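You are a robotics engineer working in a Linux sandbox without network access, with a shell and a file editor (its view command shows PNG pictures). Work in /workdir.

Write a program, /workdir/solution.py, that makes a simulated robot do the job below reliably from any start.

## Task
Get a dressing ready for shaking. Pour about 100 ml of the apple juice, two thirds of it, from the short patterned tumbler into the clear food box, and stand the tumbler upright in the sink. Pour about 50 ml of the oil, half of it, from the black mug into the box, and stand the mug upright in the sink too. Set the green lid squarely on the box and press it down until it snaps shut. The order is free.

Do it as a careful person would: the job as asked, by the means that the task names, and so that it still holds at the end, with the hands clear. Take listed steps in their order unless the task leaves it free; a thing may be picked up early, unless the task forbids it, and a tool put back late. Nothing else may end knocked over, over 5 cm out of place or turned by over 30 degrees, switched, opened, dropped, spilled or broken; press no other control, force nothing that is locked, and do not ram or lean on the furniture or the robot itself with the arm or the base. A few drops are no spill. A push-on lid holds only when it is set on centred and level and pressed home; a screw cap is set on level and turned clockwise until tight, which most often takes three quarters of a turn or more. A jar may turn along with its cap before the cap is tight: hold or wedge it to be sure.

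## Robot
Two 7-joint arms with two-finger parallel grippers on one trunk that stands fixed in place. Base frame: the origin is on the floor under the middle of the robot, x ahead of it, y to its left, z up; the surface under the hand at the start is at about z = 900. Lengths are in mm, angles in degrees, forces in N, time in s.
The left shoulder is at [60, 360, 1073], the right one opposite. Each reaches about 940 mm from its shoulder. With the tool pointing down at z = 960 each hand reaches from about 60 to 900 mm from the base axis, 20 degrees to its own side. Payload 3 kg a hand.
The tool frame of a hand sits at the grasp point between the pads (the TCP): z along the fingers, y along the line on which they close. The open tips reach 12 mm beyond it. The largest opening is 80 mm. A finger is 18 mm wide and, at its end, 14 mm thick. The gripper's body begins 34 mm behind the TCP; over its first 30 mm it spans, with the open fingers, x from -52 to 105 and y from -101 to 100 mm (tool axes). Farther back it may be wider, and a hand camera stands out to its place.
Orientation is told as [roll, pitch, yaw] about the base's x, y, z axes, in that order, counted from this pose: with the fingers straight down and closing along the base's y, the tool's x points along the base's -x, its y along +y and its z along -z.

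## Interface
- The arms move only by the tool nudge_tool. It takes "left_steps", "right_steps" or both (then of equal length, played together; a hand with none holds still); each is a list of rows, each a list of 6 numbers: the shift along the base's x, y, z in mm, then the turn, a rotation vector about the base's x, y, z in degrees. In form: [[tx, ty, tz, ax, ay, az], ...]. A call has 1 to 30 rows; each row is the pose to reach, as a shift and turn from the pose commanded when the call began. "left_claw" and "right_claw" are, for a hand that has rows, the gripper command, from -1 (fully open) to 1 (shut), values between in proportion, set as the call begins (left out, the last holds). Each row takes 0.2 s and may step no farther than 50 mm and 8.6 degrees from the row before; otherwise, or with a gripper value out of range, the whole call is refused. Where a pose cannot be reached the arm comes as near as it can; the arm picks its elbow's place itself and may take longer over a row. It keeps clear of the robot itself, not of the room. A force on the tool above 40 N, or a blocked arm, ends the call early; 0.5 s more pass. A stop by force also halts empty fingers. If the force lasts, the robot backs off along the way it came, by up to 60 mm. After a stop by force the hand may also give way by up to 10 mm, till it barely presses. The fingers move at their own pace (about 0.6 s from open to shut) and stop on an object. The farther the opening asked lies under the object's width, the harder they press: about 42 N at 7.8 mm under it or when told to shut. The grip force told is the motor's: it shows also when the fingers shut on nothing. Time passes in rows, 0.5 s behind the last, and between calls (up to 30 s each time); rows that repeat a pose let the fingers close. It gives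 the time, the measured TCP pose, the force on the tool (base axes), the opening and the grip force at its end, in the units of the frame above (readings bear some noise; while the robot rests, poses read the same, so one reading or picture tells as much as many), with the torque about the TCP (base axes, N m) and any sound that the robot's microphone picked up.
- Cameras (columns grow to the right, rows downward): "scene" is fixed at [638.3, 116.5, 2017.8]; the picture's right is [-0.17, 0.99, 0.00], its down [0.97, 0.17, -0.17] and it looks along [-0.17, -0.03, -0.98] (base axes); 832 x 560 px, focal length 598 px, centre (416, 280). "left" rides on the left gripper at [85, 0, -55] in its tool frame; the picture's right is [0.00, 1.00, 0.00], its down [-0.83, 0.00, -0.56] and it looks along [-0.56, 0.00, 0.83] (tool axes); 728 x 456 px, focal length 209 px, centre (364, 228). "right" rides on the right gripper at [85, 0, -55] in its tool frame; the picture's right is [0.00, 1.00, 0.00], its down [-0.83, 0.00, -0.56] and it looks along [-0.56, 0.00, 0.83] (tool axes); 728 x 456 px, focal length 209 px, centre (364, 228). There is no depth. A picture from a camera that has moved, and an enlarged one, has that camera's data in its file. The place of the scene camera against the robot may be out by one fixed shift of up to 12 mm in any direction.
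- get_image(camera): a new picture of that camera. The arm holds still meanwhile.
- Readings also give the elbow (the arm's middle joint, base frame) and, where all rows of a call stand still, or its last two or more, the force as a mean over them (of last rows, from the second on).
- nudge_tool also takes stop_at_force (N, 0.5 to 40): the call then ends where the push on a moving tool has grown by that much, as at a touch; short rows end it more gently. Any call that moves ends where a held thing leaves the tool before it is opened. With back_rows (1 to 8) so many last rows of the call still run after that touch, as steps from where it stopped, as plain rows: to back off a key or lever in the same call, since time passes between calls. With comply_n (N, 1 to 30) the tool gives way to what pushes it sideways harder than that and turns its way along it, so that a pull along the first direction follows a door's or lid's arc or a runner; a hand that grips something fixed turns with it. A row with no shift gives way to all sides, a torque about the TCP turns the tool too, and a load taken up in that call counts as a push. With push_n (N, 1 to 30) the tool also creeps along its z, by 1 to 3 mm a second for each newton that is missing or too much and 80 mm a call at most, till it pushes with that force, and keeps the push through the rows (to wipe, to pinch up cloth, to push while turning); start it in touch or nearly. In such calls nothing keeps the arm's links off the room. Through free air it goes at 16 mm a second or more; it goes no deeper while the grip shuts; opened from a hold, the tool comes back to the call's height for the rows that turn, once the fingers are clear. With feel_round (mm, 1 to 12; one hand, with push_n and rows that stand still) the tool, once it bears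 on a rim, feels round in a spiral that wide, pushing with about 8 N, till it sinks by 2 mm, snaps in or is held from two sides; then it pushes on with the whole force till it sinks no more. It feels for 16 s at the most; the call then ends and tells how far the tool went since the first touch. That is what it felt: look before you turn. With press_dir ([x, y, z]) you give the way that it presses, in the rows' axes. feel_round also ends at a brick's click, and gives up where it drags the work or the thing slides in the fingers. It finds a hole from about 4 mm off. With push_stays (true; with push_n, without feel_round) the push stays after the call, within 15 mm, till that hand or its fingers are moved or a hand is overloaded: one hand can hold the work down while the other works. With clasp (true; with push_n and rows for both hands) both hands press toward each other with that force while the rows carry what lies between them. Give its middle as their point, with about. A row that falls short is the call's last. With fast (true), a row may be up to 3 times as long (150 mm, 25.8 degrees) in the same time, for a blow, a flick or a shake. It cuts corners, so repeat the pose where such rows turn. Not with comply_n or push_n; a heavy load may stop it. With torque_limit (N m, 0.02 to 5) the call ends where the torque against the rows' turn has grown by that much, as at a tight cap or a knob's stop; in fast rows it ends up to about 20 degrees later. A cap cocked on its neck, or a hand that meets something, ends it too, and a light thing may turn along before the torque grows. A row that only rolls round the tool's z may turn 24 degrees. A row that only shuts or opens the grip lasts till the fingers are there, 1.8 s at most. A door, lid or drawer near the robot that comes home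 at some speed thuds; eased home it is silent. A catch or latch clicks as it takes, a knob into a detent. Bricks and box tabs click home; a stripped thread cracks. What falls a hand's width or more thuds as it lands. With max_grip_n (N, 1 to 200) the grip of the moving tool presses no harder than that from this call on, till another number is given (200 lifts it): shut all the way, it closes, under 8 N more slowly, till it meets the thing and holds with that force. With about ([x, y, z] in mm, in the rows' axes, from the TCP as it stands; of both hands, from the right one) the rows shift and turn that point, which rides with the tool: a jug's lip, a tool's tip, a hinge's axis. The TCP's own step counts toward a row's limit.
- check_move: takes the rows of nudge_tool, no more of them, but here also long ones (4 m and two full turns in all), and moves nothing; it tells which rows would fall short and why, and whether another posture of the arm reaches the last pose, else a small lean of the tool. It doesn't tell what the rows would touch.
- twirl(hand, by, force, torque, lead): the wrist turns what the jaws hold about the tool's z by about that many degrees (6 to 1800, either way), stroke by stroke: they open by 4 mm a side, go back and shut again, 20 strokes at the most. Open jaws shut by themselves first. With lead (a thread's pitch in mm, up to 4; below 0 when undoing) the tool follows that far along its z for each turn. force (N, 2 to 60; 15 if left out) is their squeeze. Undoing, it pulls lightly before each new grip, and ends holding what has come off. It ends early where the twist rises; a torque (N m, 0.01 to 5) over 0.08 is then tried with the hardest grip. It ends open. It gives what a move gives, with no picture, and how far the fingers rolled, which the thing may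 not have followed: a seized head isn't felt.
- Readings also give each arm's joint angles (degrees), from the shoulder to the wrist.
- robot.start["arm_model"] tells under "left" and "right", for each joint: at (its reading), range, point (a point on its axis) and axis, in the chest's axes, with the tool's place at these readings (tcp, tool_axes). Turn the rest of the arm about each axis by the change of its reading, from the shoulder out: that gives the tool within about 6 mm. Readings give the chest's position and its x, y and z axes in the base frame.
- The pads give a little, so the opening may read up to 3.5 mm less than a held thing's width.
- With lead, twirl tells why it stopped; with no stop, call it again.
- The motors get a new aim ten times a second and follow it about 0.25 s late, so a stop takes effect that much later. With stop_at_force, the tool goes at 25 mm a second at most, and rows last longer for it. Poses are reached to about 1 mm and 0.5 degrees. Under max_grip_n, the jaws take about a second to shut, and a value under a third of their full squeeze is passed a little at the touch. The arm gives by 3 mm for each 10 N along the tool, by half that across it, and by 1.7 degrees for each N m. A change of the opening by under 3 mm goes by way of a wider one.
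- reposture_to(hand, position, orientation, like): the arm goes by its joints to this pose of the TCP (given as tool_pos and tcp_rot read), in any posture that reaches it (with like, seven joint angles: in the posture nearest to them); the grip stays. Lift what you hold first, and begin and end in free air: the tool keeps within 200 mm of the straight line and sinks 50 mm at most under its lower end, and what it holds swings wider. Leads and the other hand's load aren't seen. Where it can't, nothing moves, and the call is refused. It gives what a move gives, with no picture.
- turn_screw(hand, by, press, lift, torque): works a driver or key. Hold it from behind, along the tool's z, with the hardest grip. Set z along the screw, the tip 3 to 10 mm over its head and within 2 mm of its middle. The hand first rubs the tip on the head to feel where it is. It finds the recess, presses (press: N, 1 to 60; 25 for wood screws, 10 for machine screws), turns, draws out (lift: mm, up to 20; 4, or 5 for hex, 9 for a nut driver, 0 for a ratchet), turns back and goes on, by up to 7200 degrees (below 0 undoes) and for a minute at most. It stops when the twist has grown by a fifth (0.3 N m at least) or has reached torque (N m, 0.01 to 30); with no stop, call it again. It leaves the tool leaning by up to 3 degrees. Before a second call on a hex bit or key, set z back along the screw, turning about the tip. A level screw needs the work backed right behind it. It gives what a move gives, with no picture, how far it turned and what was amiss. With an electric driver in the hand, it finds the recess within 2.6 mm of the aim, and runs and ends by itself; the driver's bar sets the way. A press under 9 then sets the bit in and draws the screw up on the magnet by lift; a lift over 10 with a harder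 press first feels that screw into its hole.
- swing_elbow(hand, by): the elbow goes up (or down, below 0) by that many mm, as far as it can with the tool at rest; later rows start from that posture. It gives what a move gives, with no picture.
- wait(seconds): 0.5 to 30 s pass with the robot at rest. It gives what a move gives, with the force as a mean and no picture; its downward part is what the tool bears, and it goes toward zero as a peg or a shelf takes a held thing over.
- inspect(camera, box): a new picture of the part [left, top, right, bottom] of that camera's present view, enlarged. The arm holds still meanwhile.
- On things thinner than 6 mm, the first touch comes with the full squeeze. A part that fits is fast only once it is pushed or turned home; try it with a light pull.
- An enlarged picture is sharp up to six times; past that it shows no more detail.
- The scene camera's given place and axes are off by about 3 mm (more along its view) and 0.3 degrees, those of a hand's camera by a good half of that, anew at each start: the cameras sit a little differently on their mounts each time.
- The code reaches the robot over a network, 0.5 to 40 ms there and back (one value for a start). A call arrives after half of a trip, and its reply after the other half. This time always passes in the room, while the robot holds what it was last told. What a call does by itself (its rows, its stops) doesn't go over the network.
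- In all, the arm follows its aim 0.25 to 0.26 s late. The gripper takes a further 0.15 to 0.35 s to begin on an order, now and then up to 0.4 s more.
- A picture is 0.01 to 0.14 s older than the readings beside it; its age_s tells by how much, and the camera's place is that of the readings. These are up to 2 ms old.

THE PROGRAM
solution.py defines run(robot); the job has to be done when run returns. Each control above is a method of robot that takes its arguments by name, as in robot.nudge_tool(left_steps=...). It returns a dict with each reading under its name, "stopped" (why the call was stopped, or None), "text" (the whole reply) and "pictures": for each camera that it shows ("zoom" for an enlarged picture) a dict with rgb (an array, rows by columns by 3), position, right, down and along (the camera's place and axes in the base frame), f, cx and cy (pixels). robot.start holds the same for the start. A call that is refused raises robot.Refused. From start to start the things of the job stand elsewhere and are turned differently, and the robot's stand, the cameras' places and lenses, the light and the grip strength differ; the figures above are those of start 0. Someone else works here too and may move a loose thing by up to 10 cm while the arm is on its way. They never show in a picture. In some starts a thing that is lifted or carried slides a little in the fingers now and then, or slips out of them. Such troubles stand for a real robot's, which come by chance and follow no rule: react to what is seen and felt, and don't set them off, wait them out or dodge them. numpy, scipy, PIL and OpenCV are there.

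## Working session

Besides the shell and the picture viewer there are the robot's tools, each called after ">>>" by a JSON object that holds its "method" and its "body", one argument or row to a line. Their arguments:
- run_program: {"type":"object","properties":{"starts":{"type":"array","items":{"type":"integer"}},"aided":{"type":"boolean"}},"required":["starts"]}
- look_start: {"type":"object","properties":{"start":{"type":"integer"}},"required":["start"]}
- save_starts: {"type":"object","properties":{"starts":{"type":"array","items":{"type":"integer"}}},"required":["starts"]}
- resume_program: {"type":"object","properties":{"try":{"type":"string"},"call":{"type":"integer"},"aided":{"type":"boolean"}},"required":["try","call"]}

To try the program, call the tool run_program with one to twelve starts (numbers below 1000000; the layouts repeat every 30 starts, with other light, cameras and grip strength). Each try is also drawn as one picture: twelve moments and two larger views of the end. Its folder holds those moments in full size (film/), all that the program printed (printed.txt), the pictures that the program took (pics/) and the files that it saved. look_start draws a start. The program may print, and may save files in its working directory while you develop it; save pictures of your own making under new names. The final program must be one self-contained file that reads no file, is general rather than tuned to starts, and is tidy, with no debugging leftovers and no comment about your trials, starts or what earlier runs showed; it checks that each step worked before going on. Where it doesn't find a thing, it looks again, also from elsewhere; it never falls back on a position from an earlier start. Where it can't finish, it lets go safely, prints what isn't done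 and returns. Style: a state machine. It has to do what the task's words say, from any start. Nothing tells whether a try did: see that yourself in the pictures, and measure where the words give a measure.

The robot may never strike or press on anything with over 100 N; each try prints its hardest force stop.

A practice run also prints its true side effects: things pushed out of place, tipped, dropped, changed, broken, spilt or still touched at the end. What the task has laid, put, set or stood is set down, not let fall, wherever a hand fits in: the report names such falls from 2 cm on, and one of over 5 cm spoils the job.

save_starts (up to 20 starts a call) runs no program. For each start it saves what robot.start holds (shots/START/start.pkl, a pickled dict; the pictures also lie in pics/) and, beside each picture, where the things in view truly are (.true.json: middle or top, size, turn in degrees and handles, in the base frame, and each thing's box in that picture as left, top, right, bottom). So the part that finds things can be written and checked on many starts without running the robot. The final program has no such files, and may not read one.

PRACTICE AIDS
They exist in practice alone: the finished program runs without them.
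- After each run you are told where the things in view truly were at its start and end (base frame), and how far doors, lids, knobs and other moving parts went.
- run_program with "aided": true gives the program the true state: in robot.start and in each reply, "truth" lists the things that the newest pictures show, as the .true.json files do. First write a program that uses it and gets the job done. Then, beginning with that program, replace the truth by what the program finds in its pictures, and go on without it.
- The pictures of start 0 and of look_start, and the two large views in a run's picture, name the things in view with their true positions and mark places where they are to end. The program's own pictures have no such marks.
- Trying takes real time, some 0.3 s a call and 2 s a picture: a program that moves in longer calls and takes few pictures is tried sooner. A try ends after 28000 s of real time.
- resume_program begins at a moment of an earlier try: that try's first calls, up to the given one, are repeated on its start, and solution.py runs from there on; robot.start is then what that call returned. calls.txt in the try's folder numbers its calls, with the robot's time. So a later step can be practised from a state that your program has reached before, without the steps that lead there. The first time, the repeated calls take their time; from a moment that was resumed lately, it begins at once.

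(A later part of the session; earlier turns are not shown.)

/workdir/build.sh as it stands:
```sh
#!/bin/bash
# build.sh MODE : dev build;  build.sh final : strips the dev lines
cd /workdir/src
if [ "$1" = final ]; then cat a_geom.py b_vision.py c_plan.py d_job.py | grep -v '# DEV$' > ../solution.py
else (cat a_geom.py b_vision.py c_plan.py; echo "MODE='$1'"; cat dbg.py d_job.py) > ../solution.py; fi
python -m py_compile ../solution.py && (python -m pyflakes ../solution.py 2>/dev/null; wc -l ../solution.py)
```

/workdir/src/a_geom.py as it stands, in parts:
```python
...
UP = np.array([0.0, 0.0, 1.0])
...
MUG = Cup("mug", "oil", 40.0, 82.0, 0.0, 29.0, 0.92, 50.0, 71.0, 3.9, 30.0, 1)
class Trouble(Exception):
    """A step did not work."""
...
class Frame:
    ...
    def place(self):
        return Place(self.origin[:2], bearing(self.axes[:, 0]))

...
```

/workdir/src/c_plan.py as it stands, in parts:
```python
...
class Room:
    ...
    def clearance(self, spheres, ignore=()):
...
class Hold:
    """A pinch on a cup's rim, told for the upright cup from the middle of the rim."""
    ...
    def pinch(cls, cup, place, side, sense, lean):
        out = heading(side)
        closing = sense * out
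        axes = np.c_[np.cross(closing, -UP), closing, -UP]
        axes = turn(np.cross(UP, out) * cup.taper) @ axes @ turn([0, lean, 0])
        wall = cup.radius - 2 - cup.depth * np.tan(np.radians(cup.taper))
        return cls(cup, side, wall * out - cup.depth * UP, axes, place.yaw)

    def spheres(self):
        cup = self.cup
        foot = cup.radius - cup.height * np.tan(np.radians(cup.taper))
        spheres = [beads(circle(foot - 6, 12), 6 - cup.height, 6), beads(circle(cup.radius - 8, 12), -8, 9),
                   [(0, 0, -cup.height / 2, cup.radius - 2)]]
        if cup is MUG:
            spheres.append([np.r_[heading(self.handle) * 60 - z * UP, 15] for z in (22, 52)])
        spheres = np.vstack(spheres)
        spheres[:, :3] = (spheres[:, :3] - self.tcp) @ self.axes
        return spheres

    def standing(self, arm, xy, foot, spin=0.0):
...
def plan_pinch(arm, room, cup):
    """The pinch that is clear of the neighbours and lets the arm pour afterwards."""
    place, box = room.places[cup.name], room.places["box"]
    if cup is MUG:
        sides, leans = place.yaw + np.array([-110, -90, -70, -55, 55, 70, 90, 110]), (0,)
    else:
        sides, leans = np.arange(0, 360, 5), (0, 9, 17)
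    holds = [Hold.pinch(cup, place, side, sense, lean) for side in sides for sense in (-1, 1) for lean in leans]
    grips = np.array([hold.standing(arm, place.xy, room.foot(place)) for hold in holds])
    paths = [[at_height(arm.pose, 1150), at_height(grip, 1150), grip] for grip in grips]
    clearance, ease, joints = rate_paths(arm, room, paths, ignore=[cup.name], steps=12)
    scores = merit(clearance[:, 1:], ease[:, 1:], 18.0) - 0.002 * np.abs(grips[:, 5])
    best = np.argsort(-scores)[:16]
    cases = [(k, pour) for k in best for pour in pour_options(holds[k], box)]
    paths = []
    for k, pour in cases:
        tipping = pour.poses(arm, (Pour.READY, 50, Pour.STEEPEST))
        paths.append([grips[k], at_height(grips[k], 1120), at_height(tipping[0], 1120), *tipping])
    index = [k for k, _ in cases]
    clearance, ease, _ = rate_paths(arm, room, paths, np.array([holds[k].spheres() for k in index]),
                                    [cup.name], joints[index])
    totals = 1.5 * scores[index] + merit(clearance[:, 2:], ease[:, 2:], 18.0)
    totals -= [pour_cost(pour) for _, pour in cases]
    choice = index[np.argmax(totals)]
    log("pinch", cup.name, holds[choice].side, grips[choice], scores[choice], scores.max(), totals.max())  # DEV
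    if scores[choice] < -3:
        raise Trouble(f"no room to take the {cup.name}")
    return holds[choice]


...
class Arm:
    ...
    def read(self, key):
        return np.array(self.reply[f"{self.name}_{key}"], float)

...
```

```bash
cd /workdir && python - <<'E'
def sub(f,a,b,n=1):
    s=open(f).read(); assert s.count(a)>=1,(f,a); s=s.replace(a,b) if n==0 else s.replace(a,b,n); open(f,'w').write(s)
sub('src/c_plan.py','''        wall = cup.radius - 2 - cup.depth * np.tan(np.radians(cup.taper))
        return cls(cup, side, wall * out - cup.depth * UP, axes, place.yaw)''','''        depth = min(cup.depth, 29 - 0.35 * lean)  # a leaning gripper comes nearer to the rim
        wall = cup.radius - 2 - depth * np.tan(np.radians(cup.taper))
        return cls(cup, side, wall * out - depth * UP, axes, place.yaw)''')
sub('src/c_plan.py','''    if cup is MUG:
        sides, leans = place.yaw + np.array([-110, -90, -70, -55, 55, 70, 90, 110]), (0,)
    else:
        sides, leans = np.arange(0, 360, 5), (0, 9, 17)
    holds = [Hold.pinch(cup, place, side, sense, lean) for side in sides for sense in (-1, 1) for lean in leans]
''','''    sides = place.yaw + np.array([-110, -90, -70, -55, 55, 70, 90, 110]) if cup is MUG else np.arange(0, 360, 5)
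    holds = [Hold.pinch(cup, place, side, sense, lean)
             for side in sides for sense in (-1, 1) for lean in (0, 9, 17)]
''')
sub('src/c_plan.py','''    best = np.argsort(-scores)[:16]''','''    scores -= [0.15 * (cup.depth + hold.tcp[2]) for hold in holds]  # a deep pinch holds best
    best = np.argsort(-scores)[:16]''')
E
SHOW="pinch q pour set" python dev/plan_test.py 14 26 1 8 9 29 11 15 | grep -v tumbler | cut -c1-210
```

```text
===== 14 Place(xy=array([ 329., -173.]), yaw=0.0) Place(xy=array([308. , 323.9]), yaw=-3.0)
   q [25.6 34.9  3.8 82.3 -4.3 67.6 70.7]
   pour 0.0 -45 -0.23 [ 3.  35.1 62.8 42.9 41.2 43.8] [30.8 35.7 47.8 48.1 43.4 31.8] [ 481.1  -84.2 1110.    -2.9   -3.9    8.8]
   pour 0.0 -45 -0.09 [41.2 69.1 62.8 42.9 41.2 43.8] [45.4 45.2 45.5 47.9 43.3 31.8] [ 337.6 -204.  1110.   -47.9   -3.9    8.8]
   set Place(xy=array([571., 303.]), yaw=160.0) -0.28 [31.  46.8 41.4 41.4 38.3] [48.6 32.2 26.3 41.2 30.3] [ 312.4   69.3 1066.5 -102.9   -3.9    8.8] [ 558.3  337.8  820.  -160.     5.     0. ]
   pinch mug -73.0 [319.1 287.6 959.   17.    0.   17. ] -2.22 -2.22 -3.33
   q [ -9.7 -34.2  22.3 164.9  21.3  65.   12.2]
   pour 0.0 45 -1.0 [48.1 92.  77.7 43.4 42.  42.7] [13.2 41.4 36.9 39.  46.4 36.9] [ 302.9   70.7 1215.   -60.3   -8.7    7.9]
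   pour 0.0 45 -0.1 [59.2 78.9 69.7 43.4 42.  42.7] [31.2 32.2 34.5 34.8 38.6 36. ] [ 287.9 -208.2 1110.  -135.3   -8.7    7.9]
   set Place(xy=array([546., 473.]), yaw=17.0) -0.61 [31.5 50.1 33.9 33.9 33.9] [35.8 17.2 31.7 37.7 40.2] [ 427.8  148.3 1059.3  -50.3   -8.7    7.9] [568.9 442.7 809.   37.   -0.   17. ]
  worst ease 9.1
===== 26 Place(xy=array([ 359., -182.]), yaw=-174.0) Place(xy=array([302. , 407.3]), yaw=-73.0)
   q [ 19.4  40.8  22.8  76.6 -34.2  71.3 -85.3]
   pour -174.0 -45 -0.21 [ 3.  33.6 63.  43.1 41.6 44.2] [26.1 27.6 45.6 51.9 55.2 43.8] [ 538.4  -84.3 1110.   -86.8    3.8    8.1]
   pour -174.0 -45 -0.1 [41.7 69.3 63.  43.1 41.6 44.2] [42.3 40.5 42.9 53.3 56.8 44.1] [ 429.6 -167.4 1110.   -11.8    3.8    8.1]
   set Place(xy=array([546., 293.]), yaw=20.0) -0.49 [31.2 46.3 33.6 34.  24.9] [53.9 37.9 38.  48.9 43.4] [ 379.1   62.9 1066.5  -76.8    3.8    8.1] [ 579.5  277.4  820.  -115.7   -5.1   17. ]
   pinch mug 37.0 [332.4 430.1 959.  -53.    0.   17. ] -2.67 -2.67 -4.01
   q [  6.9 -35.1 -15.1 167.5 -26.9  59.2 -41.3]
   pour -174.0 -45 -1.32 [ 48.1 119.8  93.3  43.1  41.6  40.5] [10.4 38.  32.6 34.5 47.3 40.2] [ 365.3  139.6 1215.   -44.7    8.7    7.9]
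   pour -174.0 -45 -0.11 [49.7 78.3 69.4 43.1 41.6 40.5] [33.  35.3 39.2 46.  49.6 40.4] [ 429.1 -151.7 1110.     0.3    8.7    7.9]
   set Place(xy=array([546., 423.]), yaw=-53.0) -0.47 [31.2 33.8 31.6 33.2 25.3] [47.1 45.1 43.7 55.8 49.8] [ 482.5  152.  1059.3  -34.7    8.7    7.9] [566.7 454.9 809.  -33.   -0.   17. ]
  worst ease 6.5
===== 1 Place(xy=array([ 434., -132.]), yaw=-90.0) Place(xy=array([335. , 502.7]), yaw=179.0)
   q [22.6 35.   7.8 82.3 -6.7 67.7 72. ]
   pour 90.0 -45 -0.17 [ 3.  36.7 62.8 42.9 41.2 43.8] [30.7 35.4 32.2 32.3 36.  50.4] [ 458.   -72.  1110.    42.1   -3.9    8.8]
   pour 90.0 -45 -0.09 [41.2 69.1 62.8 42.9 41.2 43.8] [30.2 30.3 30.7 32.4 36.2 50.4] [ 465.  -123.4 1110.    42.1   -3.9    8.8]
   set Place(xy=array([571., 303.]), yaw=160.0) -0.33 [32.2 63.4 37.  41.4 41.4] [32.2 46.9 40.1 41.2 30.9] [ 399.3   81.6 1110.   -57.9   -3.9    8.8] [ 558.3  337.8  820.  -160.     5.     0. ]
   pinch mug 89.0 [ 335.7  540.7  953.  -181.     0.     0. ] -0.91 -0.91 -1.36
   q [  22.2  -50.6  -61.5  162.3  -51.3   60.5 -176.7]
   pour 90.0 45 -0.89 [ 48.7 138.2 127.4  43.   41.5  41.9] [14.8 36.9 49.8 51.9 45.2 42.8] [ 371.4  181.9 1215.  -113.    -8.8   -8.8]
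   pour 90.0 45 -0.09 [41.2 76.3 74.7 43.  41.5 41.9] [39.4 40.9 53.4 56.9 49.  42.7] [ 450.6 -175.2 1110.   -53.    -8.8   -8.8]
   set Place(xy=array([571., 513.]), yaw=399.0) -0.32 [33.8 75.7 38.5 38.5 38.5] [56.6 23.6 25.  51.8 46.4] [ 391.   153.3 1110.    -3.    -8.8   -8.8] [594.9 483.5 803.   39.    0.    0. ]
  worst ease 11.7
===== 8 Place(xy=array([ 386., -146.]), yaw=-26.0) Place(xy=array([337.7, 446.2]), yaw=-129.0)
   q [21.9 35.1  8.7 82.3 -7.3 67.8 72.3]
   pour 154.0 -45 -0.47 [ 3.  30.5 62.8 42.9 41.2 43.8] [30.6 37.1 20.1 20.6 25.4 33.3] [ 445.8  -55.2 1110.  -105.9   -3.9    8.8]
   pour 154.0 -45 -0.24 [41.2 69.1 62.8 42.9 41.2 43.8] [33.9 27.3 19.7 19.9 24.4 35. ] [ 381.  -125.6 1110.  -240.9   -3.9    8.8]
   set Place(xy=array([571., 303.]), yaw=160.0) -0.36 [31.  49.8 41.4 41.4 41.4] [20.3 23.1 27.9 41.3 35. ] [ 387.    98.3 1082.5 -205.9   -3.9    8.8] [ 558.3  337.8  820.  -160.     5.     0. ]
   pinch mug -19.0 [373.6 433.8 953.   71.    0.    0. ] -1.29 -1.28 -1.94
   q [-57.6 -42.2  50.7 164.9  40.8  52.9  28. ]
   pour 154.0 -45 -1.2 [40.9 63.8 95.6 43.3 41.9 42.5] [12.5 39.2 19.3 20.1 35.9 37. ] [ 405.9  146.2 1215.   -90.    -8.8    8.8]
   pour 154.0 -45 -0.1 [58.2 73.5 75.  43.3 41.9 42.5] [40.1 33.3 26.6 27.  34.4 37. ] [ 378.3 -129.6 1110.  -240.    -8.8    8.8]
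   set Place(xy=array([556., 493.]), yaw=211.0) -0.39 [31.4 47.8 35.7 35.7 33.6] [28.7 34.8 34.6 49.4 43.9] [ 401.8  163.8 1056.6 -100.    -8.8    8.8] [585.5 469.1 803.   51.    0.    0. ]
  worst ease 9.1
===== 9 Place(xy=array([ 380., -150.]), yaw=-90.0) Place(xy=array([347.2, 380.8]), yaw=-131.0)
   q [ 19.2  40.8  23.   76.6 -34.3  71.3 -85.2]
   pour 90.0 -45 -0.44 [ 3.  32.  63.  43.1 41.6 44.2] [26.1 32.2 48.9 49.1 28.  17.8] [ 432.2 -104.9 1110.  -134.8    3.8    8.1]
   pour 90.0 -45 -0.11 [58.4 69.5 63.  43.1 41.6 44.2] [43.3 43.8 47.9 50.1 29.6 23.5] [ 348.8 -196.2 1110.  -134.8    3.8    8.1]
   set Place(xy=array([546., 293.]), yaw=20.0) -0.49 [32.4 63.6 34.  34.  24.9] [49.6 39.9 40.2 48.9 44.1] [ 382.8   42.4 1110.  -124.8    3.8    8.1] [ 579.5  277.4  820.  -115.7   -5.1   17. ]
   pinch mug -21.0 [382.6 367.2 953.   69.    0.    0. ] -1.5 -1.43 -2.25
   q [-33.4 -35.2  37.2 166.1  28.5  47.   47.1]
   pour 90.0 -45 -1.18 [48.7 99.3 73.4 43.2 41.7 42.3] [11.5 38.9 28.6 30.  32.4 32.7] [ 394.7   86.2 1215.    57.    -8.8    8.8]
   pour 90.0 -45 -0.1 [58.2 72.5 68.7 43.2 41.7 42.3] [32.7 31.2 31.4 35.2 33.  35.2] [ 408.7 -139.2 1110.    42.    -8.8    8.8]
   set Place(xy=array([571., 463.]), yaw=189.0) -0.46 [34.  75.9 55.5 55.5 30. ] [34.1 20.  33.7 48.8 43.6] [ 388.1  117.5 1110.    37.    -8.8    8.8] [589.4 429.8 803.   29.    0.    0. ]
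  worst ease 7.9
===== 29 Place(xy=array([ 433., -162.]), yaw=10.0) Place(xy=array([345., 293.]), yaw=-135.0)
   q [ 17.8  41.2  25.1  76.6 -35.7  71.8 -84.6]
   pour 190.0 45 -0.17 [ 3.  33.6 63.  43.1 41.4 44.1] [26.  31.6 41.1 41.4 45.3 54.5] [ 468.8  -98.8 1110.  -129.     4.2   25.6]
   pour 190.0 45 -0.1 [42.1 69.1 63.  43.1 41.4 44.1] [38.3 38.6 40.9 41.8 45.7 54.9] [ 412.  -196.  1110.  -129.     4.2   25.6]
   set Place(xy=array([546., 293.]), yaw=20.0) -0.48 [32.4 63.5 34.  34.  24.9] [41.5 46.6 45.7 48.9 43.7] [ 419.5   48.5 1110.  -119.     4.2   25.6] [ 579.5  277.4  820.  -115.7   -5.1   17. ]
   pinch mug -25.0 [379.5 277.  953.   65.    0.    0. ] -1.27 -1.27 -1.91
   q [-20.6 -34.6  40.2 164.8  30.   47.2  57.8]
   pour 190.0 -45 -1.11 [48.7 83.8 78.7 43.  41.6 42. ] [12.7 40.6 41.  43.1 54.2 55.6] [ 426.    74.6 1215.   -75.    -8.8    8.8]
   pour 190.0 -45 -0.1 [58.2 84.  74.8 43.  41.6 42. ] [52.9 52.9 54.2 57.7 60.  55.6] [ 416.2 -145.7 1110.  -210.    -8.8    8.8]
   set Place(xy=array([571., 463.]), yaw=185.0) -0.59 [31.2 28.5 61.6 61.6 25.2] [59.  40.9 40.4 48.3 42.7] [ 419.8  150.4 1076.6  -95.    -8.8    8.8] [587.1 428.6 803.   25.    0.    0. ]
  worst ease 9.2
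===== 11 Place(xy=array([424., -92.]), yaw=-159.0) Place(xy=array([327.5, 458.9]), yaw=14.0)
   q [  6.9  39.6  26.7  80.3 -37.5  67.8 -91.7]
   pour -159.0 45 -0.19 [ 3.  33.3 63.  43.1 41.4 44.1] [30.5 36.4 46.9 47.1 50.2 56.5] [ 490.6   -9.2 1110.  -123.5    4.2   25.6]
   pour -159.0 45 -0.1 [41.6 69.1 63.  43.1 41.4 44.1] [36.6 37.  42.7 49.3 52.4 58.4] [ 422.7 -140.2 1110.  -108.5    4.2   25.6]
   set Place(xy=array([596., 393.]), yaw=20.0) -0.49 [32.4 63.5 34.  34.  24.9] [49.1 39.4 39.7 55.  50.2] [ 441.3  138.1 1110.  -113.5    4.2   25.6] [ 629.5  377.4  820.  -115.7   -5.1   17. ]
   pinch mug 84.0 [ 331.5  496.7  953.  -186.     0.     0. ] -1.5 -1.5 -2.25
   q [  26.2  -58.   -60.5  166.1  -54.2   65.6 -173.1]
   pour -159.0 -45 -1.21 [ 48.7 172.8 125.1  43.1  41.6  42.1] [11.2 33.9 39.6 52.9 50.2 48.5] [ 393.9  222.9 1215.  -195.    -8.8    8.8]
   pour -159.0 -45 -0.1 [58.2 84.  74.8 43.1 41.6 42.1] [49.6 50.6 55.1 52.9 50.2 48.5] [ 404.1  -65.3 1110.  -210.    -8.8    8.8]
   set Place(xy=array([621., 563.]), yaw=234.0) -0.42 [31.2 47.5 46.9 46.9 29.5] [53.1 35.7 37.3 54.8 56.4] [ 439.3  240.3 1056.6  -85.    -8.8    8.8] [642.2 531.5 803.   34.    0.    0. ]
  worst ease 7.9
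===== 15 Place(xy=array([ 483., -134.]), yaw=96.0) Place(xy=array([329.9, 390.5]), yaw=76.0)
   q [ 15.1  42.6  21.9  74.1 -35.   68.8 -95.3]
   pour 96.0 -45 -0.27 [ 3.  36.8 62.8 42.9 41.3 43.8] [23.6 29.4 45.7 46.  37.9 20.4] [ 509.6  -71.5 1110.  -134.3    3.8    8.1]
   pour 96.0 -45 -0.2 [59.6 69.6 62.8 42.9 41.3 43.8] [42.8 43.  44.7 46.3 38.2 20.4] [ 452.  -174.7 1110.  -134.3    3.8    8.1]
   set Place(xy=array([596., 343.]), yaw=20.0) -0.51 [32.2 63.4 34.4 40.2 24.5] [46.3 45.6 46.1 55.1 50.6] [ 460.7   75.4 1110.  -124.3    3.8    8.1] [ 628.   324.5  820.  -120.7   -5.1   17. ]
   pinch mug 21.0 [365.4 404.1 953.  111.    0.    0. ] -1.72 -1.72 -2.58
   q [-48.3 -43.7  47.  167.3  39.3  53.   74.3]
   pour 96.0 -45 -1.37 [48.7 66.6 75.3 43.2 41.7 42.3] [10.2 37.9 33.8 35.7 48.4 41. ] [ 439.9  114.2 1215.    81.    -8.8    8.8]
   pour 96.0 -45 -0.1 [56.1 65.1 66.8 43.2 41.7 42.3] [39.1 39.1 40.3 43.5 43.3 37.9] [ 506.7 -119.2 1110.    51.    -8.8    8.8]
   set Place(xy=array([621., 513.]), yaw=356.0) -0.39 [31.3 52.3 52.2 52.2 32.4] [45.1 20.3 39.1 45.  49.3] [ 467.5  152.3 1076.6   41.    -8.8    8.8] [640.6 480.4 803.   31.    0.    0. ]
  worst ease 6.7
```

```bash
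cd /workdir && python - <<'E'
def sub(f,a,b,n=1):
    s=open(f).read(); assert s.count(a)>=1,(f,a); s=s.replace(a,b) if n==0 else s.replace(a,b,n); open(f,'w').write(s)
sub('src/c_plan.py','''    best = np.argsort(-scores)[:16]
''','''    best = [k for k in np.argsort(-scores) if clearance[k, 1:].min() > 1 and ease[k, 1:].min() > 0][:16]
    if not best:
        raise Trouble(f"no room to take the {cup.name}")
''')
sub('src/c_plan.py','''    if scores[choice] < -3:
        raise Trouble(f"no room to take the {cup.name}")
''','')
E
SHOW="pinch" python dev/plan_test.py 14 26 | cut -c1-210; ./build.sh full
```

```text
===== 14 Place(xy=array([ 329., -173.]), yaw=0.0) Place(xy=array([308. , 323.9]), yaw=-3.0)
   pinch tumbler 310 [675.8  30.7 970.   40.    5.    0. ] -0.41 -0.41 -0.62
   pinch mug -73.0 [319.1 287.6 959.   17.    0.   17. ] -2.22 -2.22 -3.33
  worst ease 9.1
===== 26 Place(xy=array([ 359., -182.]), yaw=-174.0) Place(xy=array([302. , 407.3]), yaw=-73.0)
   pinch tumbler 315 [ 678.2  -17.2  970.  -135.7   -5.1   17. ] -0.68 -0.68 -1.01
   pinch mug 37.0 [332.4 430.1 959.  -53.    0.   17. ] -2.67 -2.67 -4.01
  worst ease 6.5
1339 ../solution.py
```

>>> {"method": "run_program", "body": {
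  "starts": [14,26,4,19,20,21,22,23,24,25],
  "aided": true
}}

```text
start 14: the program ran to its end; ended at 467 s after 129 calls; force stops 0; side effects: none; picture: runs/030_start14/film.png
truly, at the start (base frame, mm): patterned tumbler middle [652.0, 59.0, 946.0], turned -78.0 degrees; food box middle [329.0, -173.0, 930.0], turned 0.0 degrees; sink bowl top [621.0, 408.0, 750.0], turned -90.0 degrees; mug middle [325.0, 323.0, 941.0], turned -3.0 degrees; beer bottle middle [576.0, 124.0, 1004.0], turned -90.0 degrees; tall glass middle [710.0, 125.0, 964.0], turned -82.0 degrees; soap pump middle [868.0, 177.0, 1056.0], slid to -0.0 (shut 0.0, open 11.0); dish drainer middle [698.0, -177.0, 950.0], turned -90.0 degrees; table fork middle [449.0, 162.0, 907.0], turned -17.0 degrees; pump collar middle [872.0, 180.0, 973.0], turned -86.0 degrees; mixer tap spout middle [829.0, 528.0, 1170.0], turned to 24.0 degrees (shut 0.0, open 60.0); tall glass middle [810.0, 128.0, 964.0], turned -65.0 degrees; dish brush middle [489.0, 75.0, 922.0], turned -24.0 degrees; lid middle [390.0, -321.0, 913.0], turned -90.0 degrees; chequered chopping board middle [927.0, 341.0, 1072.0], turned -90.0 degrees; soap dispenser middle [872.0, 180.0, 965.0], turned -86.0 degrees
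truly, at the end (base frame, mm): patterned tumbler middle [568.0, 300.0, 796.0], turned 65.0 degrees; food box middle [329.0, -173.0, 930.0], turned 0.0 degrees; sink bowl top [621.0, 408.0, 750.0], turned -90.0 degrees; mug middle [560.0, 476.0, 791.0], turned 19.0 degrees; sink plug middle [365.0, 630.0, 913.0], turned -90.0 degrees; mixer tap spout middle [829.0, 528.0, 1170.0], turned to 24.0 degrees (shut 0.0, open 60.0); beer bottle middle [576.0, 124.0, 1004.0], turned -90.0 degrees; table fork middle [449.0, 162.0, 907.0], turned -17.0 degrees; funnel middle [605.0, -715.0, 962.0], turned -90.0 degrees
truly, parts that move: soap pump slides from 0 (shut) to 11 (open) mm: -0 at the start, -0 to -0 on the way, -0 at the end; mixer tap spout turns from 0 (shut) to 60 (open) degrees: 24 at the start, 24 to 24 on the way, 24 at the end; relief valve slides from 0 (shut) to 8 (open) mm: -0 at the start, -0 to -0 on the way, -0 at the end; tap lever turns from 0 (shut) to 40 (open) degrees: 0 at the start, 0 to 0 on the way, 0 at the end; sprayer plunger slides from 0 (shut) to 85 (open) mm: 0 at the start, 0 to 0 on the way, 0 at the end
Poured 102 ml of juice.
Poured 55 ml of oil.
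lay_lid: the right hand stopped on its way: stopped in row 9 (right hand): the held thing left the tool; the commanded pose is now the measured one
take_lid: the fingers did not meet the lid where they should
take_lid: the fingers did not meet the lid where they should
take_lid: the fingers did not meet the lid where they should
take_lid: the fingers did not meet the lid where they should
Not done: snap the lid on

start 26: the program ran to its end; ended at 402 s after 95 calls; force stops 1, the hardest at 40 N; side effects: none; picture: runs/030_start26/film.png
truly, at the start (base frame, mm): patterned tumbler middle [652.0, 9.0, 946.0], turned -78.0 degrees; food box middle [359.0, -182.0, 930.0], turned -174.0 degrees; sink bowl top [621.0, 358.0, 750.0], turned -90.0 degrees; mug middle [307.0, 391.0, 941.0], turned -73.0 degrees; beer bottle middle [576.0, 74.0, 1004.0], turned -90.0 degrees; dish drainer middle [698.0, -227.0, 950.0], turned -90.0 degrees; table fork middle [449.0, 112.0, 907.0], turned -17.0 degrees; tall glass middle [710.0, 75.0, 964.0], turned -82.0 degrees; dish brush middle [489.0, 25.0, 922.0], turned -24.0 degrees; mixer tap spout middle [829.0, 478.0, 1170.0], turned to 24.0 degrees (shut 0.0, open 60.0); soap pump middle [868.0, 127.0, 1056.0], slid to -0.0 (shut 0.0, open 11.0); pump collar middle [872.0, 130.0, 973.0], turned -86.0 degrees; chequered chopping board middle [927.0, 291.0, 1072.0], turned -90.0 degrees; tall glass middle [810.0, 78.0, 964.0], turned -65.0 degrees; lid middle [390.0, -371.0, 913.0], turned -90.0 degrees; pressure sprayer bottle middle [891.0, -11.0, 993.0], turned -90.0 degrees
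truly, at the end (base frame, mm): patterned tumbler middle [545.0, 296.0, 796.0], turned -60.0 degrees; food box middle [358.0, -178.0, 930.0], turned -172.0 degrees; sink bowl top [621.0, 358.0, 750.0], turned -90.0 degrees; mug middle [556.0, 426.0, 791.0], turned -92.0 degrees; sink plug middle [365.0, 580.0, 913.0], turned -90.0 degrees; spoon middle [375.0, 750.0, 909.0], turned -78.0 degrees; beer bottle middle [576.0, 74.0, 1004.0], turned -90.0 degrees; table fork middle [449.0, 112.0, 907.0], turned -17.0 degrees
truly, parts that move: mixer tap spout turns from 0 (shut) to 60 (open) degrees: 24 at the start, 24 to 24 on the way, 24 at the end; soap pump slides from 0 (shut) to 11 (open) mm: -0 at the start, -0 to -0 on the way, -0 at the end; relief valve slides from 0 (shut) to 8 (open) mm: -0 at the start, -0 to -0 on the way, -0 at the end; tap lever turns from 0 (shut) to 40 (open) degrees: 0 at the start, 0 to 0 on the way, 0 at the end; sprayer plunger slides from 0 (shut) to 85 (open) mm: 0 at the start, 0 to 0 on the way, 0 at the end
Poured 102 ml of juice.
Poured 53 ml of oil.
All done.

start 4: the program ran to its end; ended at 489 s after 101 calls; force stops 0; side effects: none; picture: runs/030_start4/film.png
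truly, at the start (base frame, mm): patterned tumbler middle [652.0, 109.0, 946.0], turned -78.0 degrees; food box middle [287.0, -76.0, 930.0], turned 80.0 degrees; sink bowl top [621.0, 458.0, 750.0], turned -90.0 degrees; mug middle [371.0, 403.0, 941.0], turned -7.0 degrees; beer bottle middle [576.0, 174.0, 1004.0], turned -90.0 degrees; dish drainer middle [698.0, -127.0, 950.0], turned -90.0 degrees; mixer tap spout middle [829.0, 578.0, 1170.0], turned to 24.0 degrees (shut 0.0, open 60.0); dish brush middle [489.0, 125.0, 922.0], turned -24.0 degrees; table fork middle [449.0, 212.0, 907.0], turned -17.0 degrees; tall glass middle [710.0, 175.0, 964.0], turned -82.0 degrees; lid middle [390.0, -271.0, 913.0], turned -90.0 degrees; soap pump middle [868.0, 227.0, 1056.0], slid to -0.0 (shut 0.0, open 11.0)
truly, at the end (base frame, mm): patterned tumbler middle [544.0, 395.0, 796.0], turned -68.0 degrees; food box middle [283.0, -79.0, 930.0], turned 81.0 degrees; sink bowl top [621.0, 458.0, 750.0], turned -90.0 degrees; mug middle [560.0, 549.0, 791.0], turned -129.0 degrees; beer bottle middle [576.0, 174.0, 1004.0], turned -90.0 degrees; table fork middle [449.0, 212.0, 907.0], turned -17.0 degrees; mixer tap spout middle [829.0, 578.0, 1170.0], turned to 24.0 degrees (shut 0.0, open 60.0); sink plug middle [365.0, 680.0, 913.0], turned -90.0 degrees; funnel middle [605.0, -665.0, 962.0], turned -90.0 degrees
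truly, parts that move: mixer tap spout turns from 0 (shut) to 60 (open) degrees: 24 at the start, 24 to 24 on the way, 24 at the end; soap pump slides from 0 (shut) to 11 (open) mm: -0 at the start, -0 to -0 on the way, -0 at the end; relief valve slides from 0 (shut) to 8 (open) mm: -0 at the start, -0 to -0 on the way, -0 at the end; sprayer plunger slides from 0 (shut) to 85 (open) mm: 0 at the start, 0 to 0 on the way, 0 at the end; tap lever turns from 0 (shut) to 40 (open) degrees: 0 at the start, 0 to 0 on the way, 0 at the end; thumb lever turns from 0 (shut) to 14 (open) degrees: -0 at the start, -0 to -0 on the way, -0 at the end; dishwasher program dial turns from 0 (shut) to 240 (open) degrees: 0 at the start, 0 to 0 on the way, 0 at the end
Poured 105 ml of juice.
Poured 57 ml of oil.
All done.

start 19: the program ran to its end; ended at 451 s after 111 calls; force stops 0; side effects: none; picture: runs/030_start19/film.png
truly, at the start (base frame, mm): patterned tumbler middle [652.0, 59.0, 946.0], turned -78.0 degrees; food box middle [432.0, -124.0, 930.0], turned 159.0 degrees; sink bowl top [621.0, 408.0, 750.0], turned -90.0 degrees; mug middle [359.0, 513.0, 941.0], turned -28.0 degrees; beer bottle middle [576.0, 124.0, 1004.0], turned -90.0 degrees; table fork middle [449.0, 162.0, 907.0], turned -17.0 degrees; dish brush middle [489.0, 75.0, 922.0], turned -24.0 degrees; tall glass middle [710.0, 125.0, 964.0], turned -82.0 degrees; dish drainer middle [698.0, -177.0, 950.0], turned -90.0 degrees; lid middle [390.0, -321.0, 913.0], turned -90.0 degrees
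truly, at the end (base frame, mm): patterned tumbler middle [574.0, 303.0, 796.0], turned 85.0 degrees; food box middle [434.0, -128.0, 930.0], turned 160.0 degrees; sink bowl top [621.0, 408.0, 750.0], turned -90.0 degrees; mug middle [565.0, 499.0, 791.0], turned -124.0 degrees; sink plug middle [365.0, 630.0, 913.0], turned -90.0 degrees; mixer tap spout middle [829.0, 528.0, 1170.0], turned to 24.0 degrees (shut 0.0, open 60.0); beer bottle middle [576.0, 124.0, 1004.0], turned -90.0 degrees; table fork middle [449.0, 162.0, 907.0], turned -17.0 degrees; relief valve middle [628.0, -563.0, 960.0], slid to -0.0 (shut 0.0, open 8.0); funnel middle [605.0, -715.0, 962.0], turned -90.0 degrees
truly, parts that move: relief valve slides from 0 (shut) to 8 (open) mm: -0 at the start, -0 to -0 on the way, -0 at the end; mixer tap spout turns from 0 (shut) to 60 (open) degrees: 24 at the start, 24 to 24 on the way, 24 at the end; soap pump slides from 0 (shut) to 11 (open) mm: -0 at the start, -0 to -0 on the way, -0 at the end; tap lever turns from 0 (shut) to 40 (open) degrees: 0 at the start, 0 to 0 on the way, 0 at the end; sprayer plunger slides from 0 (shut) to 85 (open) mm: 0 at the start, 0 to 0 on the way, 0 at the end; thumb lever turns from 0 (shut) to 14 (open) degrees: -0 at the start, -0 to -0 on the way, -0 at the end
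Poured 97 ml of juice.
Poured 47 ml of oil.
take_lid: the fingers missed the lid's border
All done.

start 20: the program ran to its end; ended at 381 s after 91 calls; force stops 0; side effects: none; picture: runs/030_start20/film.png
truly, at the start (base frame, mm): patterned tumbler middle [752.0, 109.0, 946.0], turned -78.0 degrees; food box middle [428.0, -89.0, 930.0], turned -177.0 degrees; sink bowl top [721.0, 458.0, 750.0], turned -90.0 degrees; mug middle [457.0, 552.0, 941.0], turned -73.0 degrees; table fork middle [549.0, 212.0, 907.0], turned -17.0 degrees; beer bottle middle [676.0, 174.0, 1004.0], turned -90.0 degrees; dish brush middle [589.0, 125.0, 922.0], turned -24.0 degrees; lid middle [490.0, -271.0, 913.0], turned -90.0 degrees; dish drainer middle [798.0, -127.0, 950.0], turned -90.0 degrees; tall glass middle [810.0, 175.0, 964.0], turned -82.0 degrees
truly, at the end (base frame, mm): patterned tumbler middle [666.0, 348.0, 796.0], turned -135.0 degrees; food box middle [432.0, -92.0, 930.0], turned -176.0 degrees; sink bowl top [721.0, 458.0, 750.0], turned -90.0 degrees; mug middle [645.0, 522.0, 791.0], turned -114.0 degrees; table fork middle [549.0, 212.0, 907.0], turned -17.0 degrees; sink plug middle [465.0, 680.0, 913.0], turned -90.0 degrees; beer bottle middle [676.0, 174.0, 1004.0], turned -90.0 degrees
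truly, parts that move: soap pump slides from 0 (shut) to 11 (open) mm: -0 at the start, -0 to -0 on the way, -0 at the end; tap lever turns from 0 (shut) to 40 (open) degrees: 0 at the start, 0 to 0 on the way, 0 at the end; mixer tap spout turns from 0 (shut) to 60 (open) degrees: 24 at the start, 24 to 24 on the way, 24 at the end; sprayer plunger slides from 0 (shut) to 85 (open) mm: 0 at the start, 0 to 0 on the way, 0 at the end
Poured 96 ml of juice.
Poured 50 ml of oil.
All done.

start 21: the program ran to its end; ended at 408 s after 94 calls; force stops 0; side effects: none; picture: runs/030_start21/film.png
truly, at the start (base frame, mm): patterned tumbler middle [752.0, 109.0, 946.0], turned -78.0 degrees; food box middle [531.0, -88.0, 930.0], turned 35.0 degrees; sink bowl top [721.0, 458.0, 750.0], turned -90.0 degrees; mug middle [417.0, 527.0, 941.0], turned 4.0 degrees; table fork middle [549.0, 212.0, 907.0], turned -17.0 degrees; beer bottle middle [676.0, 174.0, 1004.0], turned -90.0 degrees; dish brush middle [589.0, 125.0, 922.0], turned -24.0 degrees; lid middle [490.0, -271.0, 913.0], turned -90.0 degrees
truly, at the end (base frame, mm): patterned tumbler middle [671.0, 350.0, 796.0], turned -135.0 degrees; food box middle [536.0, -90.0, 930.0], turned 36.0 degrees; sink bowl top [721.0, 458.0, 750.0], turned -90.0 degrees; mug middle [642.0, 504.0, 791.0], turned -98.0 degrees; table fork middle [549.0, 212.0, 907.0], turned -17.0 degrees; sink plug middle [465.0, 680.0, 913.0], turned -90.0 degrees; beer bottle middle [676.0, 174.0, 1004.0], turned -90.0 degrees
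truly, parts that move: soap pump slides from 0 (shut) to 11 (open) mm: -0 at the start, -0 to -0 on the way, -0 at the end; relief valve slides from 0 (shut) to 8 (open) mm: -0 at the start, -0 to -0 on the way, -0 at the end; sprayer plunger slides from 0 (shut) to 85 (open) mm: 0 at the start, 0 to 0 on the way, 0 at the end; thumb lever turns from 0 (shut) to 14 (open) degrees: -0 at the start, -0 to -0 on the way, -0 at the end
Poured 107 ml of juice.
Poured 49 ml of oil.
All done.

start 22: the program ran to its end; ended at 418 s after 105 calls; force stops 0; side effects: none; picture: runs/030_start22/film.png
truly, at the start (base frame, mm): patterned tumbler middle [702.0, 109.0, 946.0], turned -78.0 degrees; food box middle [452.0, -86.0, 930.0], turned 155.0 degrees; sink bowl top [671.0, 458.0, 750.0], turned -90.0 degrees; mug middle [405.0, 454.0, 941.0], turned -162.0 degrees; beer bottle middle [626.0, 174.0, 1004.0], turned -90.0 degrees; table fork middle [499.0, 212.0, 907.0], turned -17.0 degrees; mixer tap spout middle [879.0, 578.0, 1170.0], turned to 24.0 degrees (shut 0.0, open 60.0); tall glass middle [760.0, 175.0, 964.0], turned -82.0 degrees; dish brush middle [539.0, 125.0, 922.0], turned -24.0 degrees; lid middle [440.0, -271.0, 913.0], turned -90.0 degrees; sink plug middle [415.0, 680.0, 913.0], turned -90.0 degrees; soap pump middle [918.0, 227.0, 1056.0], slid to -0.0 (shut 0.0, open 11.0); chequered chopping board middle [977.0, 391.0, 1072.0], turned -90.0 degrees
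truly, at the end (base frame, mm): patterned tumbler middle [597.0, 394.0, 796.0], turned -60.0 degrees; food box middle [454.0, -90.0, 930.0], turned 155.0 degrees; sink bowl top [671.0, 458.0, 750.0], turned -90.0 degrees; mug middle [612.0, 559.0, 791.0], turned 73.0 degrees; table fork middle [499.0, 212.0, 907.0], turned -17.0 degrees; beer bottle middle [626.0, 174.0, 1004.0], turned -90.0 degrees; sink plug middle [415.0, 680.0, 913.0], turned -90.0 degrees
truly, parts that move: mixer tap spout turns from 0 (shut) to 60 (open) degrees: 24 at the start, 24 to 24 on the way, 24 at the end; soap pump slides from 0 (shut) to 11 (open) mm: -0 at the start, -0 to -0 on the way, -0 at the end; relief valve slides from 0 (shut) to 8 (open) mm: -0 at the start, -0 to -0 on the way, -0 at the end; tap lever turns from 0 (shut) to 40 (open) degrees: 0 at the start, 0 to 0 on the way, 0 at the end; sprayer plunger slides from 0 (shut) to 85 (open) mm: 0 at the start, 0 to 0 on the way, 0 at the end
Poured 104 ml of juice.
Poured 47 ml of oil.
take_lid: the fingers did not meet the lid where they should
All done.

start 23: the program ran to its end; ended at 457 s after 98 calls; force stops 0; side effects: none; picture: runs/030_start23/film.png
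truly, at the start (base frame, mm): patterned tumbler middle [702.0, 9.0, 946.0], turned -78.0 degrees; food box middle [458.0, -153.0, 930.0], turned 11.0 degrees; sink bowl top [671.0, 358.0, 750.0], turned -90.0 degrees; mug middle [374.0, 400.0, 941.0], turned -108.0 degrees; beer bottle middle [626.0, 74.0, 1004.0], turned -90.0 degrees; mixer tap spout middle [879.0, 478.0, 1170.0], turned to 24.0 degrees (shut 0.0, open 60.0); tall glass middle [760.0, 75.0, 964.0], turned -82.0 degrees; soap pump middle [918.0, 127.0, 1056.0], slid to -0.0 (shut 0.0, open 11.0); chequered chopping board middle [977.0, 291.0, 1072.0], turned -90.0 degrees; table fork middle [499.0, 112.0, 907.0], turned -17.0 degrees; pump collar middle [922.0, 130.0, 973.0], turned -86.0 degrees; dish drainer middle [748.0, -227.0, 950.0], turned -90.0 degrees; dish brush middle [539.0, 25.0, 922.0], turned -24.0 degrees; tall glass middle [860.0, 78.0, 964.0], turned -65.0 degrees; soap dispenser middle [922.0, 130.0, 965.0], turned -86.0 degrees; lid middle [440.0, -371.0, 913.0], turned -90.0 degrees
truly, at the end (base frame, mm): patterned tumbler middle [621.0, 253.0, 796.0], turned -120.0 degrees; food box middle [461.0, -155.0, 930.0], turned 11.0 degrees; sink bowl top [671.0, 358.0, 750.0], turned -90.0 degrees; mug middle [607.0, 460.0, 791.0], turned -163.0 degrees; sink plug middle [415.0, 580.0, 913.0], turned -90.0 degrees; mixer tap spout middle [879.0, 478.0, 1170.0], turned to 24.0 degrees (shut 0.0, open 60.0)
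truly, parts that move: mixer tap spout turns from 0 (shut) to 60 (open) degrees: 24 at the start, 24 to 24 on the way, 24 at the end; soap pump slides from 0 (shut) to 11 (open) mm: -0 at the start, -0 to -0 on the way, -0 at the end; tap lever turns from 0 (shut) to 40 (open) degrees: 0 at the start, 0 to 0 on the way, 0 at the end; relief valve slides from 0 (shut) to 8 (open) mm: -0 at the start, -0 to -0 on the way, -0 at the end; sprayer plunger slides from 0 (shut) to 85 (open) mm: 0 at the start, 0 to 0 on the way, 0 at the end
Poured 98 ml of juice.
Poured 49 ml of oil.
All done.

start 24: the program ran to its end; ended at 426 s after 94 calls; force stops 0; side effects: none; picture: runs/030_start24/film.png
truly, at the start (base frame, mm): patterned tumbler middle [702.0, 59.0, 946.0], turned -78.0 degrees; food box middle [438.0, -133.0, 930.0], turned 94.0 degrees; sink bowl top [671.0, 408.0, 750.0], turned -90.0 degrees; mug middle [372.0, 424.0, 941.0], turned 99.0 degrees; beer bottle middle [626.0, 124.0, 1004.0], turned -90.0 degrees; dish drainer middle [748.0, -177.0, 950.0], turned -90.0 degrees; lid middle [440.0, -321.0, 913.0], turned -90.0 degrees; table fork middle [499.0, 162.0, 907.0], turned -17.0 degrees; tall glass middle [760.0, 125.0, 964.0], turned -82.0 degrees; mixer tap spout middle [879.0, 528.0, 1170.0], turned to 24.0 degrees (shut 0.0, open 60.0); dish brush middle [539.0, 75.0, 922.0], turned -24.0 degrees; soap pump middle [918.0, 177.0, 1056.0], slid to -0.0 (shut 0.0, open 11.0)
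truly, at the end (base frame, mm): patterned tumbler middle [593.0, 342.0, 796.0], turned 84.0 degrees; food box middle [436.0, -137.0, 930.0], turned 95.0 degrees; sink bowl top [671.0, 408.0, 750.0], turned -90.0 degrees; mug middle [633.0, 523.0, 791.0], turned 39.0 degrees; sink plug middle [415.0, 630.0, 913.0], turned -90.0 degrees; table fork middle [499.0, 162.0, 907.0], turned -17.0 degrees; beer bottle middle [626.0, 124.0, 1004.0], turned -90.0 degrees; mixer tap spout middle [879.0, 528.0, 1170.0], turned to 24.0 degrees (shut 0.0, open 60.0)
truly, parts that move: mixer tap spout turns from 0 (shut) to 60 (open) degrees: 24 at the start, 24 to 24 on the way, 24 at the end; soap pump slides from 0 (shut) to 11 (open) mm: -0 at the start, -0 to -0 on the way, -0 at the end; tap lever turns from 0 (shut) to 40 (open) degrees: 0 at the start, 0 to 0 on the way, 0 at the end; relief valve slides from 0 (shut) to 8 (open) mm: -0 at the start, -0 to -0 on the way, -0 at the end; sprayer plunger slides from 0 (shut) to 85 (open) mm: 0 at the start, 0 to 0 on the way, 0 at the end; thumb lever turns from 0 (shut) to 14 (open) degrees: -0 at the start, -0 to -0 on the way, -0 at the end
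Poured 98 ml of juice.
Poured 50 ml of oil.
All done.

start 25: the program ran to its end; ended at 397 s after 94 calls; force stops 0; side effects: none; picture: runs/030_start25/film.png
truly, at the start (base frame, mm): patterned tumbler middle [752.0, 9.0, 946.0], turned -78.0 degrees; food box middle [449.0, -187.0, 930.0], turned -171.0 degrees; sink bowl top [721.0, 358.0, 750.0], turned -90.0 degrees; mug middle [384.0, 385.0, 941.0], turned -105.0 degrees; beer bottle middle [676.0, 74.0, 1004.0], turned -90.0 degrees; table fork middle [549.0, 112.0, 907.0], turned -17.0 degrees; lid middle [490.0, -371.0, 913.0], turned -90.0 degrees; dish brush middle [589.0, 25.0, 922.0], turned -24.0 degrees; dish drainer middle [798.0, -227.0, 950.0], turned -90.0 degrees; tall glass middle [810.0, 75.0, 964.0], turned -82.0 degrees
truly, at the end (base frame, mm): patterned tumbler middle [669.0, 251.0, 796.0], turned -163.0 degrees; food box middle [447.0, -186.0, 930.0], turned -170.0 degrees; sink bowl top [721.0, 358.0, 750.0], turned -90.0 degrees; mug middle [654.0, 455.0, 791.0], turned -159.0 degrees; sink plug middle [465.0, 580.0, 913.0], turned -90.0 degrees; spoon middle [475.0, 750.0, 909.0], turned -78.0 degrees
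truly, parts that move: soap pump slides from 0 (shut) to 11 (open) mm: -0 at the start, -0 to -0 on the way, -0 at the end; tap lever turns from 0 (shut) to 40 (open) degrees: 0 at the start, 0 to 0 on the way, 0 at the end; relief valve slides from 0 (shut) to 8 (open) mm: -0 at the start, -0 to -0 on the way, -0 at the end; sprayer plunger slides from 0 (shut) to 85 (open) mm: 0 at the start, 0 to 0 on the way, 0 at the end; thumb lever turns from 0 (shut) to 14 (open) degrees: -0 at the start, -0 to -0 on the way, -0 at the end
Poured 95 ml of juice.
Poured 57 ml of oil.
All done.
```

```bash
cd /workdir; for s in 14 19 22; do echo "#### $s"; sed -n '/== take_lid/,$p' runs/030_start$s/log.txt | grep -v "^travel\|lidplan" | cut -c1-190; done; echo; grep -B8 -A12 -i "40 N\|above" runs/030_start26/log.txt | cut -c1-200 | head -60
```

```text
#### 14
== take_lid 372.4
   seen 15 lid [ 388.9 -320.7] 90.0 score 0.67 900.0 err (array([-1.1,  0.3,  0. ]), 3)
   seen 15 lid [ 388.7 -322.3] 90.55 score 0.96 2.86 err (array([-1.3, -1.3,  0.5]), 3)
   seen 16 lid [ 387.5 -321.2] 90.0 score 0.6 stands err (array([-2.5, -0.2,  0. ]), 3)
lid touch -0.18
lid width 11.3 LidPinch(side=-1, sense=-1)
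== lay_lid 388.2
  NOTE t 390.6 ['heard: thud'] stopped in row 9 (right hand): the held thing left the tool; the commanded pose is now the [ 429.  -321.2 1109.2]
== recover_lid 390.6
== take_lid 395.4
   seen 19 lid [ 434.4 -336.4] 82.5 score 0.71 900.0 err (array([-0.6, -0.4,  1.5]), 180)
   seen 19 lid [ 433.9 -339.9] 82.02 score 0.57 5.54 err (array([-1.1, -3.9,  1. ]), 180)
   seen 20 lid [ 437.2 -337.2] 79.0 score 0.65 stands err (array([ 2.2, -1.2, -2. ]), 180)
== recover_lid 410.8
== take_lid 416.6
   seen 23 lid [ 435.8 -339.1] 82.5 score 0.72 900.0 err (array([ 0.8, -3.1,  1.5]), 180)
   seen 23 lid [ 436.5 -335.6] 79.69 score 0.56 -5.65 err (array([ 1.5,  0.4, -1.3]), 180)
   seen 24 lid [ 436.  -337.4] 81.0 score 0.64 stands err (array([ 1. , -1.4,  0. ]), 180)
== recover_lid 426.4
== take_lid 431.8
   seen 27 lid [ 435.8 -338.2] 82.5 score 0.72 900.0 err (array([ 0.8, -2.2,  1.5]), 180)
   seen 27 lid [ 436.4 -335.7] 79.95 score 0.6 -4.55 err (array([ 1.4,  0.3, -1. ]), 180)
   seen 28 lid [ 435.7 -337.7] 81.0 score 0.63 stands err (array([ 0.7, -1.7,  0. ]), 180)
== recover_lid 440.9
== take_lid 446.8
   seen 31 lid [ 435.8 -339.4] 81.5 score 0.72 900.0 err (array([ 0.8, -3.4,  0.5]), 180)
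   seen 31 lid [ 436.6 -335.4] 79.72 score 0.56 -5.62 err (array([ 1.6,  0.6, -1.3]), 180)
   seen 32 lid [ 436.6 -337.4] 79.0 score 0.63 stands err (array([ 1.6, -1.4, -2. ]), 180)
== recover_lid 455.9
== finish 461.8
#### 19
== take_lid 379.0
   seen 15 lid [ 388.  -318.2] 90.0 score 0.68 900.0 err (array([-2. ,  2.8,  0. ]), 3)
   seen 15 lid [ 388.  -321.3] 90.24 score 0.93 4.76 err (array([-2. , -0.3,  0.2]), 3)
   seen 16 lid [ 388.9 -319.6] 91.0 score 0.61 stands err (array([-1.1,  1.4,  1. ]), 3)
lid touch 3.62
lid width 0.1 LidPinch(side=-1, sense=1)
== recover_lid 393.6
== take_lid 400.3
   seen 19 lid [ 390.5 -320.5] 90.0 score 0.68 900.0 err (array([-1.5,  0.5,  0. ]), 3)
   seen 19 lid [ 390.8 -324.5] 89.73 score 0.81 6.13 err (array([-1.2, -3.5, -0.3]), 3)
   seen 20 lid [ 391.7 -319.9] 91.0 score 0.61 stands err (array([-0.3,  1.1,  1. ]), 3)
lid touch -0.28
lid width 10.8 LidPinch(side=-1, sense=1)
== lay_lid 413.1
   seen 21 box [ 431.3 -126.5] 159.3 score 0.4 900.0 err [-0.7 -2.5  0.3]
   seen 21 lid [ 363.1 -218. ] 159.44 score 0.87 2.67 err (array([-0.9, -1. ,  0.4]), 1)
lid set -0.15
   LID-BOX 22 a -4.2 v 2.7 z 969.0 dyaw 1.0 tilt 9 lidyaw -20.0
== seat_lid 426.4
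pushed 0.0 False
   moved food box [ 432. -124.  930.] -> [ 433. -128.  930.] 160.0 tilt 0
   LID-BOX 23 a 0.9 v 0.3 z 961.0 dyaw 0.0 tilt 0 lidyaw -20.0
== press_lid 437.1
  NOTE t 444.3 ['heard: snap'] stopped in row 21 (right hand): the force on the tool changed by as much as was asked; the [ 430.5 -124.9  976.3]
pressed 14 976.3 True
   LID-BOX 24 a 0.0 v 0.0 z 959.0 dyaw 0.0 tilt 0 lidyaw -20.0
== finish 445.8
#### 22
== take_lid 351.1
   seen 15 lid [ 438.1 -271.4] 88.0 score 0.67 900.0 err (array([-1.9, -0.4, -2. ]), 3)
   seen 15 lid [ 437.1 -270.7] 90.21 score 0.95 3.2 err (array([-2.9,  0.3,  0.2]), 3)
   seen 16 lid [ 439.2 -272. ] 90.0 score 0.62 stands err (array([-0.8, -1. ,  0. ]), 3)
== recover_lid 362.6
== take_lid 368.6
   seen 19 lid [ 439.  -272.9] 90.0 score 0.64 900.0 err (array([-0. , -1.9,  0. ]), 3)
   seen 19 lid [ 438.6 -273.3] 90.25 score 0.97 3.44 err (array([-0.4, -2.3,  0.3]), 3)
   seen 20 lid [ 438.2 -272.4] 89.0 score 0.6 stands err (array([-0.8, -1.4, -1. ]), 3)
lid touch -0.38
lid width 10.9 LidPinch(side=-1, sense=1)
== lay_lid 381.0
   seen 21 box [454.2 -87.4] 154.5 score 0.47 900.0 err [ 2.2 -1.4 -0.5]
   seen 21 lid [ 379.7 -173.7] 154.75 score 0.78 2.16 err (array([ 0.7, -0.7,  0.8]), 0)
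lid set 1.21
   LID-BOX 22 a -4.3 v 4.6 z 967.0 dyaw 0.0 tilt 8 lidyaw -25.0
== seat_lid 393.5
pushed 0.0 False
   moved food box [452. -86. 930.] -> [454. -90. 930.] 155.0 tilt 0
   LID-BOX 23 a 0.4 v -0.9 z 961.0 dyaw 0.0 tilt 0 lidyaw -25.0
== press_lid 404.2
  NOTE t 411.7 ['heard: snap'] stopped in row 23 (right hand): the force on the tool changed by as much as was asked; the [454.9 -86.2 976.5]
pressed 14 976.5 True
   LID-BOX 24 a 0.0 v 0.0 z 959.0 dyaw 0.0 tilt 0 lidyaw -25.0
== finish 413.2

   LID-BOX 18 a -7.4 v 5.8 z 968.0 dyaw 1.0 tilt 9 lidyaw -173.0
== seat_lid 371.6
pushed 0.0 False
   moved food box [ 359. -182.  930.] -> [ 357. -180.  930.] -173.0 tilt 0
   LID-BOX 19 a -1.0 v 0.1 z 965.0 dyaw 1.0 tilt 4 lidyaw -172.0
== press_lid 382.5
pressed 14 981.7 False
pressed 22 981.2 False
  NOTE t 394.2 ['heard: snap', 'stops so far: 1, the hardest at 40 N'] stopped in row 11 (right hand): the force on the tool passed its limit at 40 N (the readin [ 362.8 -182.6  976.4]
pressed 30 976.4 True
  NOTE t 395.7 ['stops so far: 1, the hardest at 40 N'] None [ 363.4 -182.5 1021.1]
   moved food box [ 357. -180.  930.] -> [ 358. -178.  930.] -172.0 tilt 0
   LID-BOX 20 a 0.0 v 0.0 z 959.0 dyaw -1.0 tilt 0 lidyaw -173.0
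== finish 395.7
travel [ 450.  430. 1220.    0.    0.    0.] [193.5 193.5 193.5 193.5] [48.2 48.2 48.2 48.2]
  NOTE t 397.0 ['stops so far: 1, the hardest at 40 N'] None [ 449.6  430.2 1220. ]
travel [ 330. -640. 1280.    0.    0.    0.] [ 71.2 223.7 313.  313. ] [19.1 39.  42.4 58.5]
  NOTE t 402.3 ['stops so far: 1, the hardest at 40 N'] None [ 330.  -639.7 1279.2]
```

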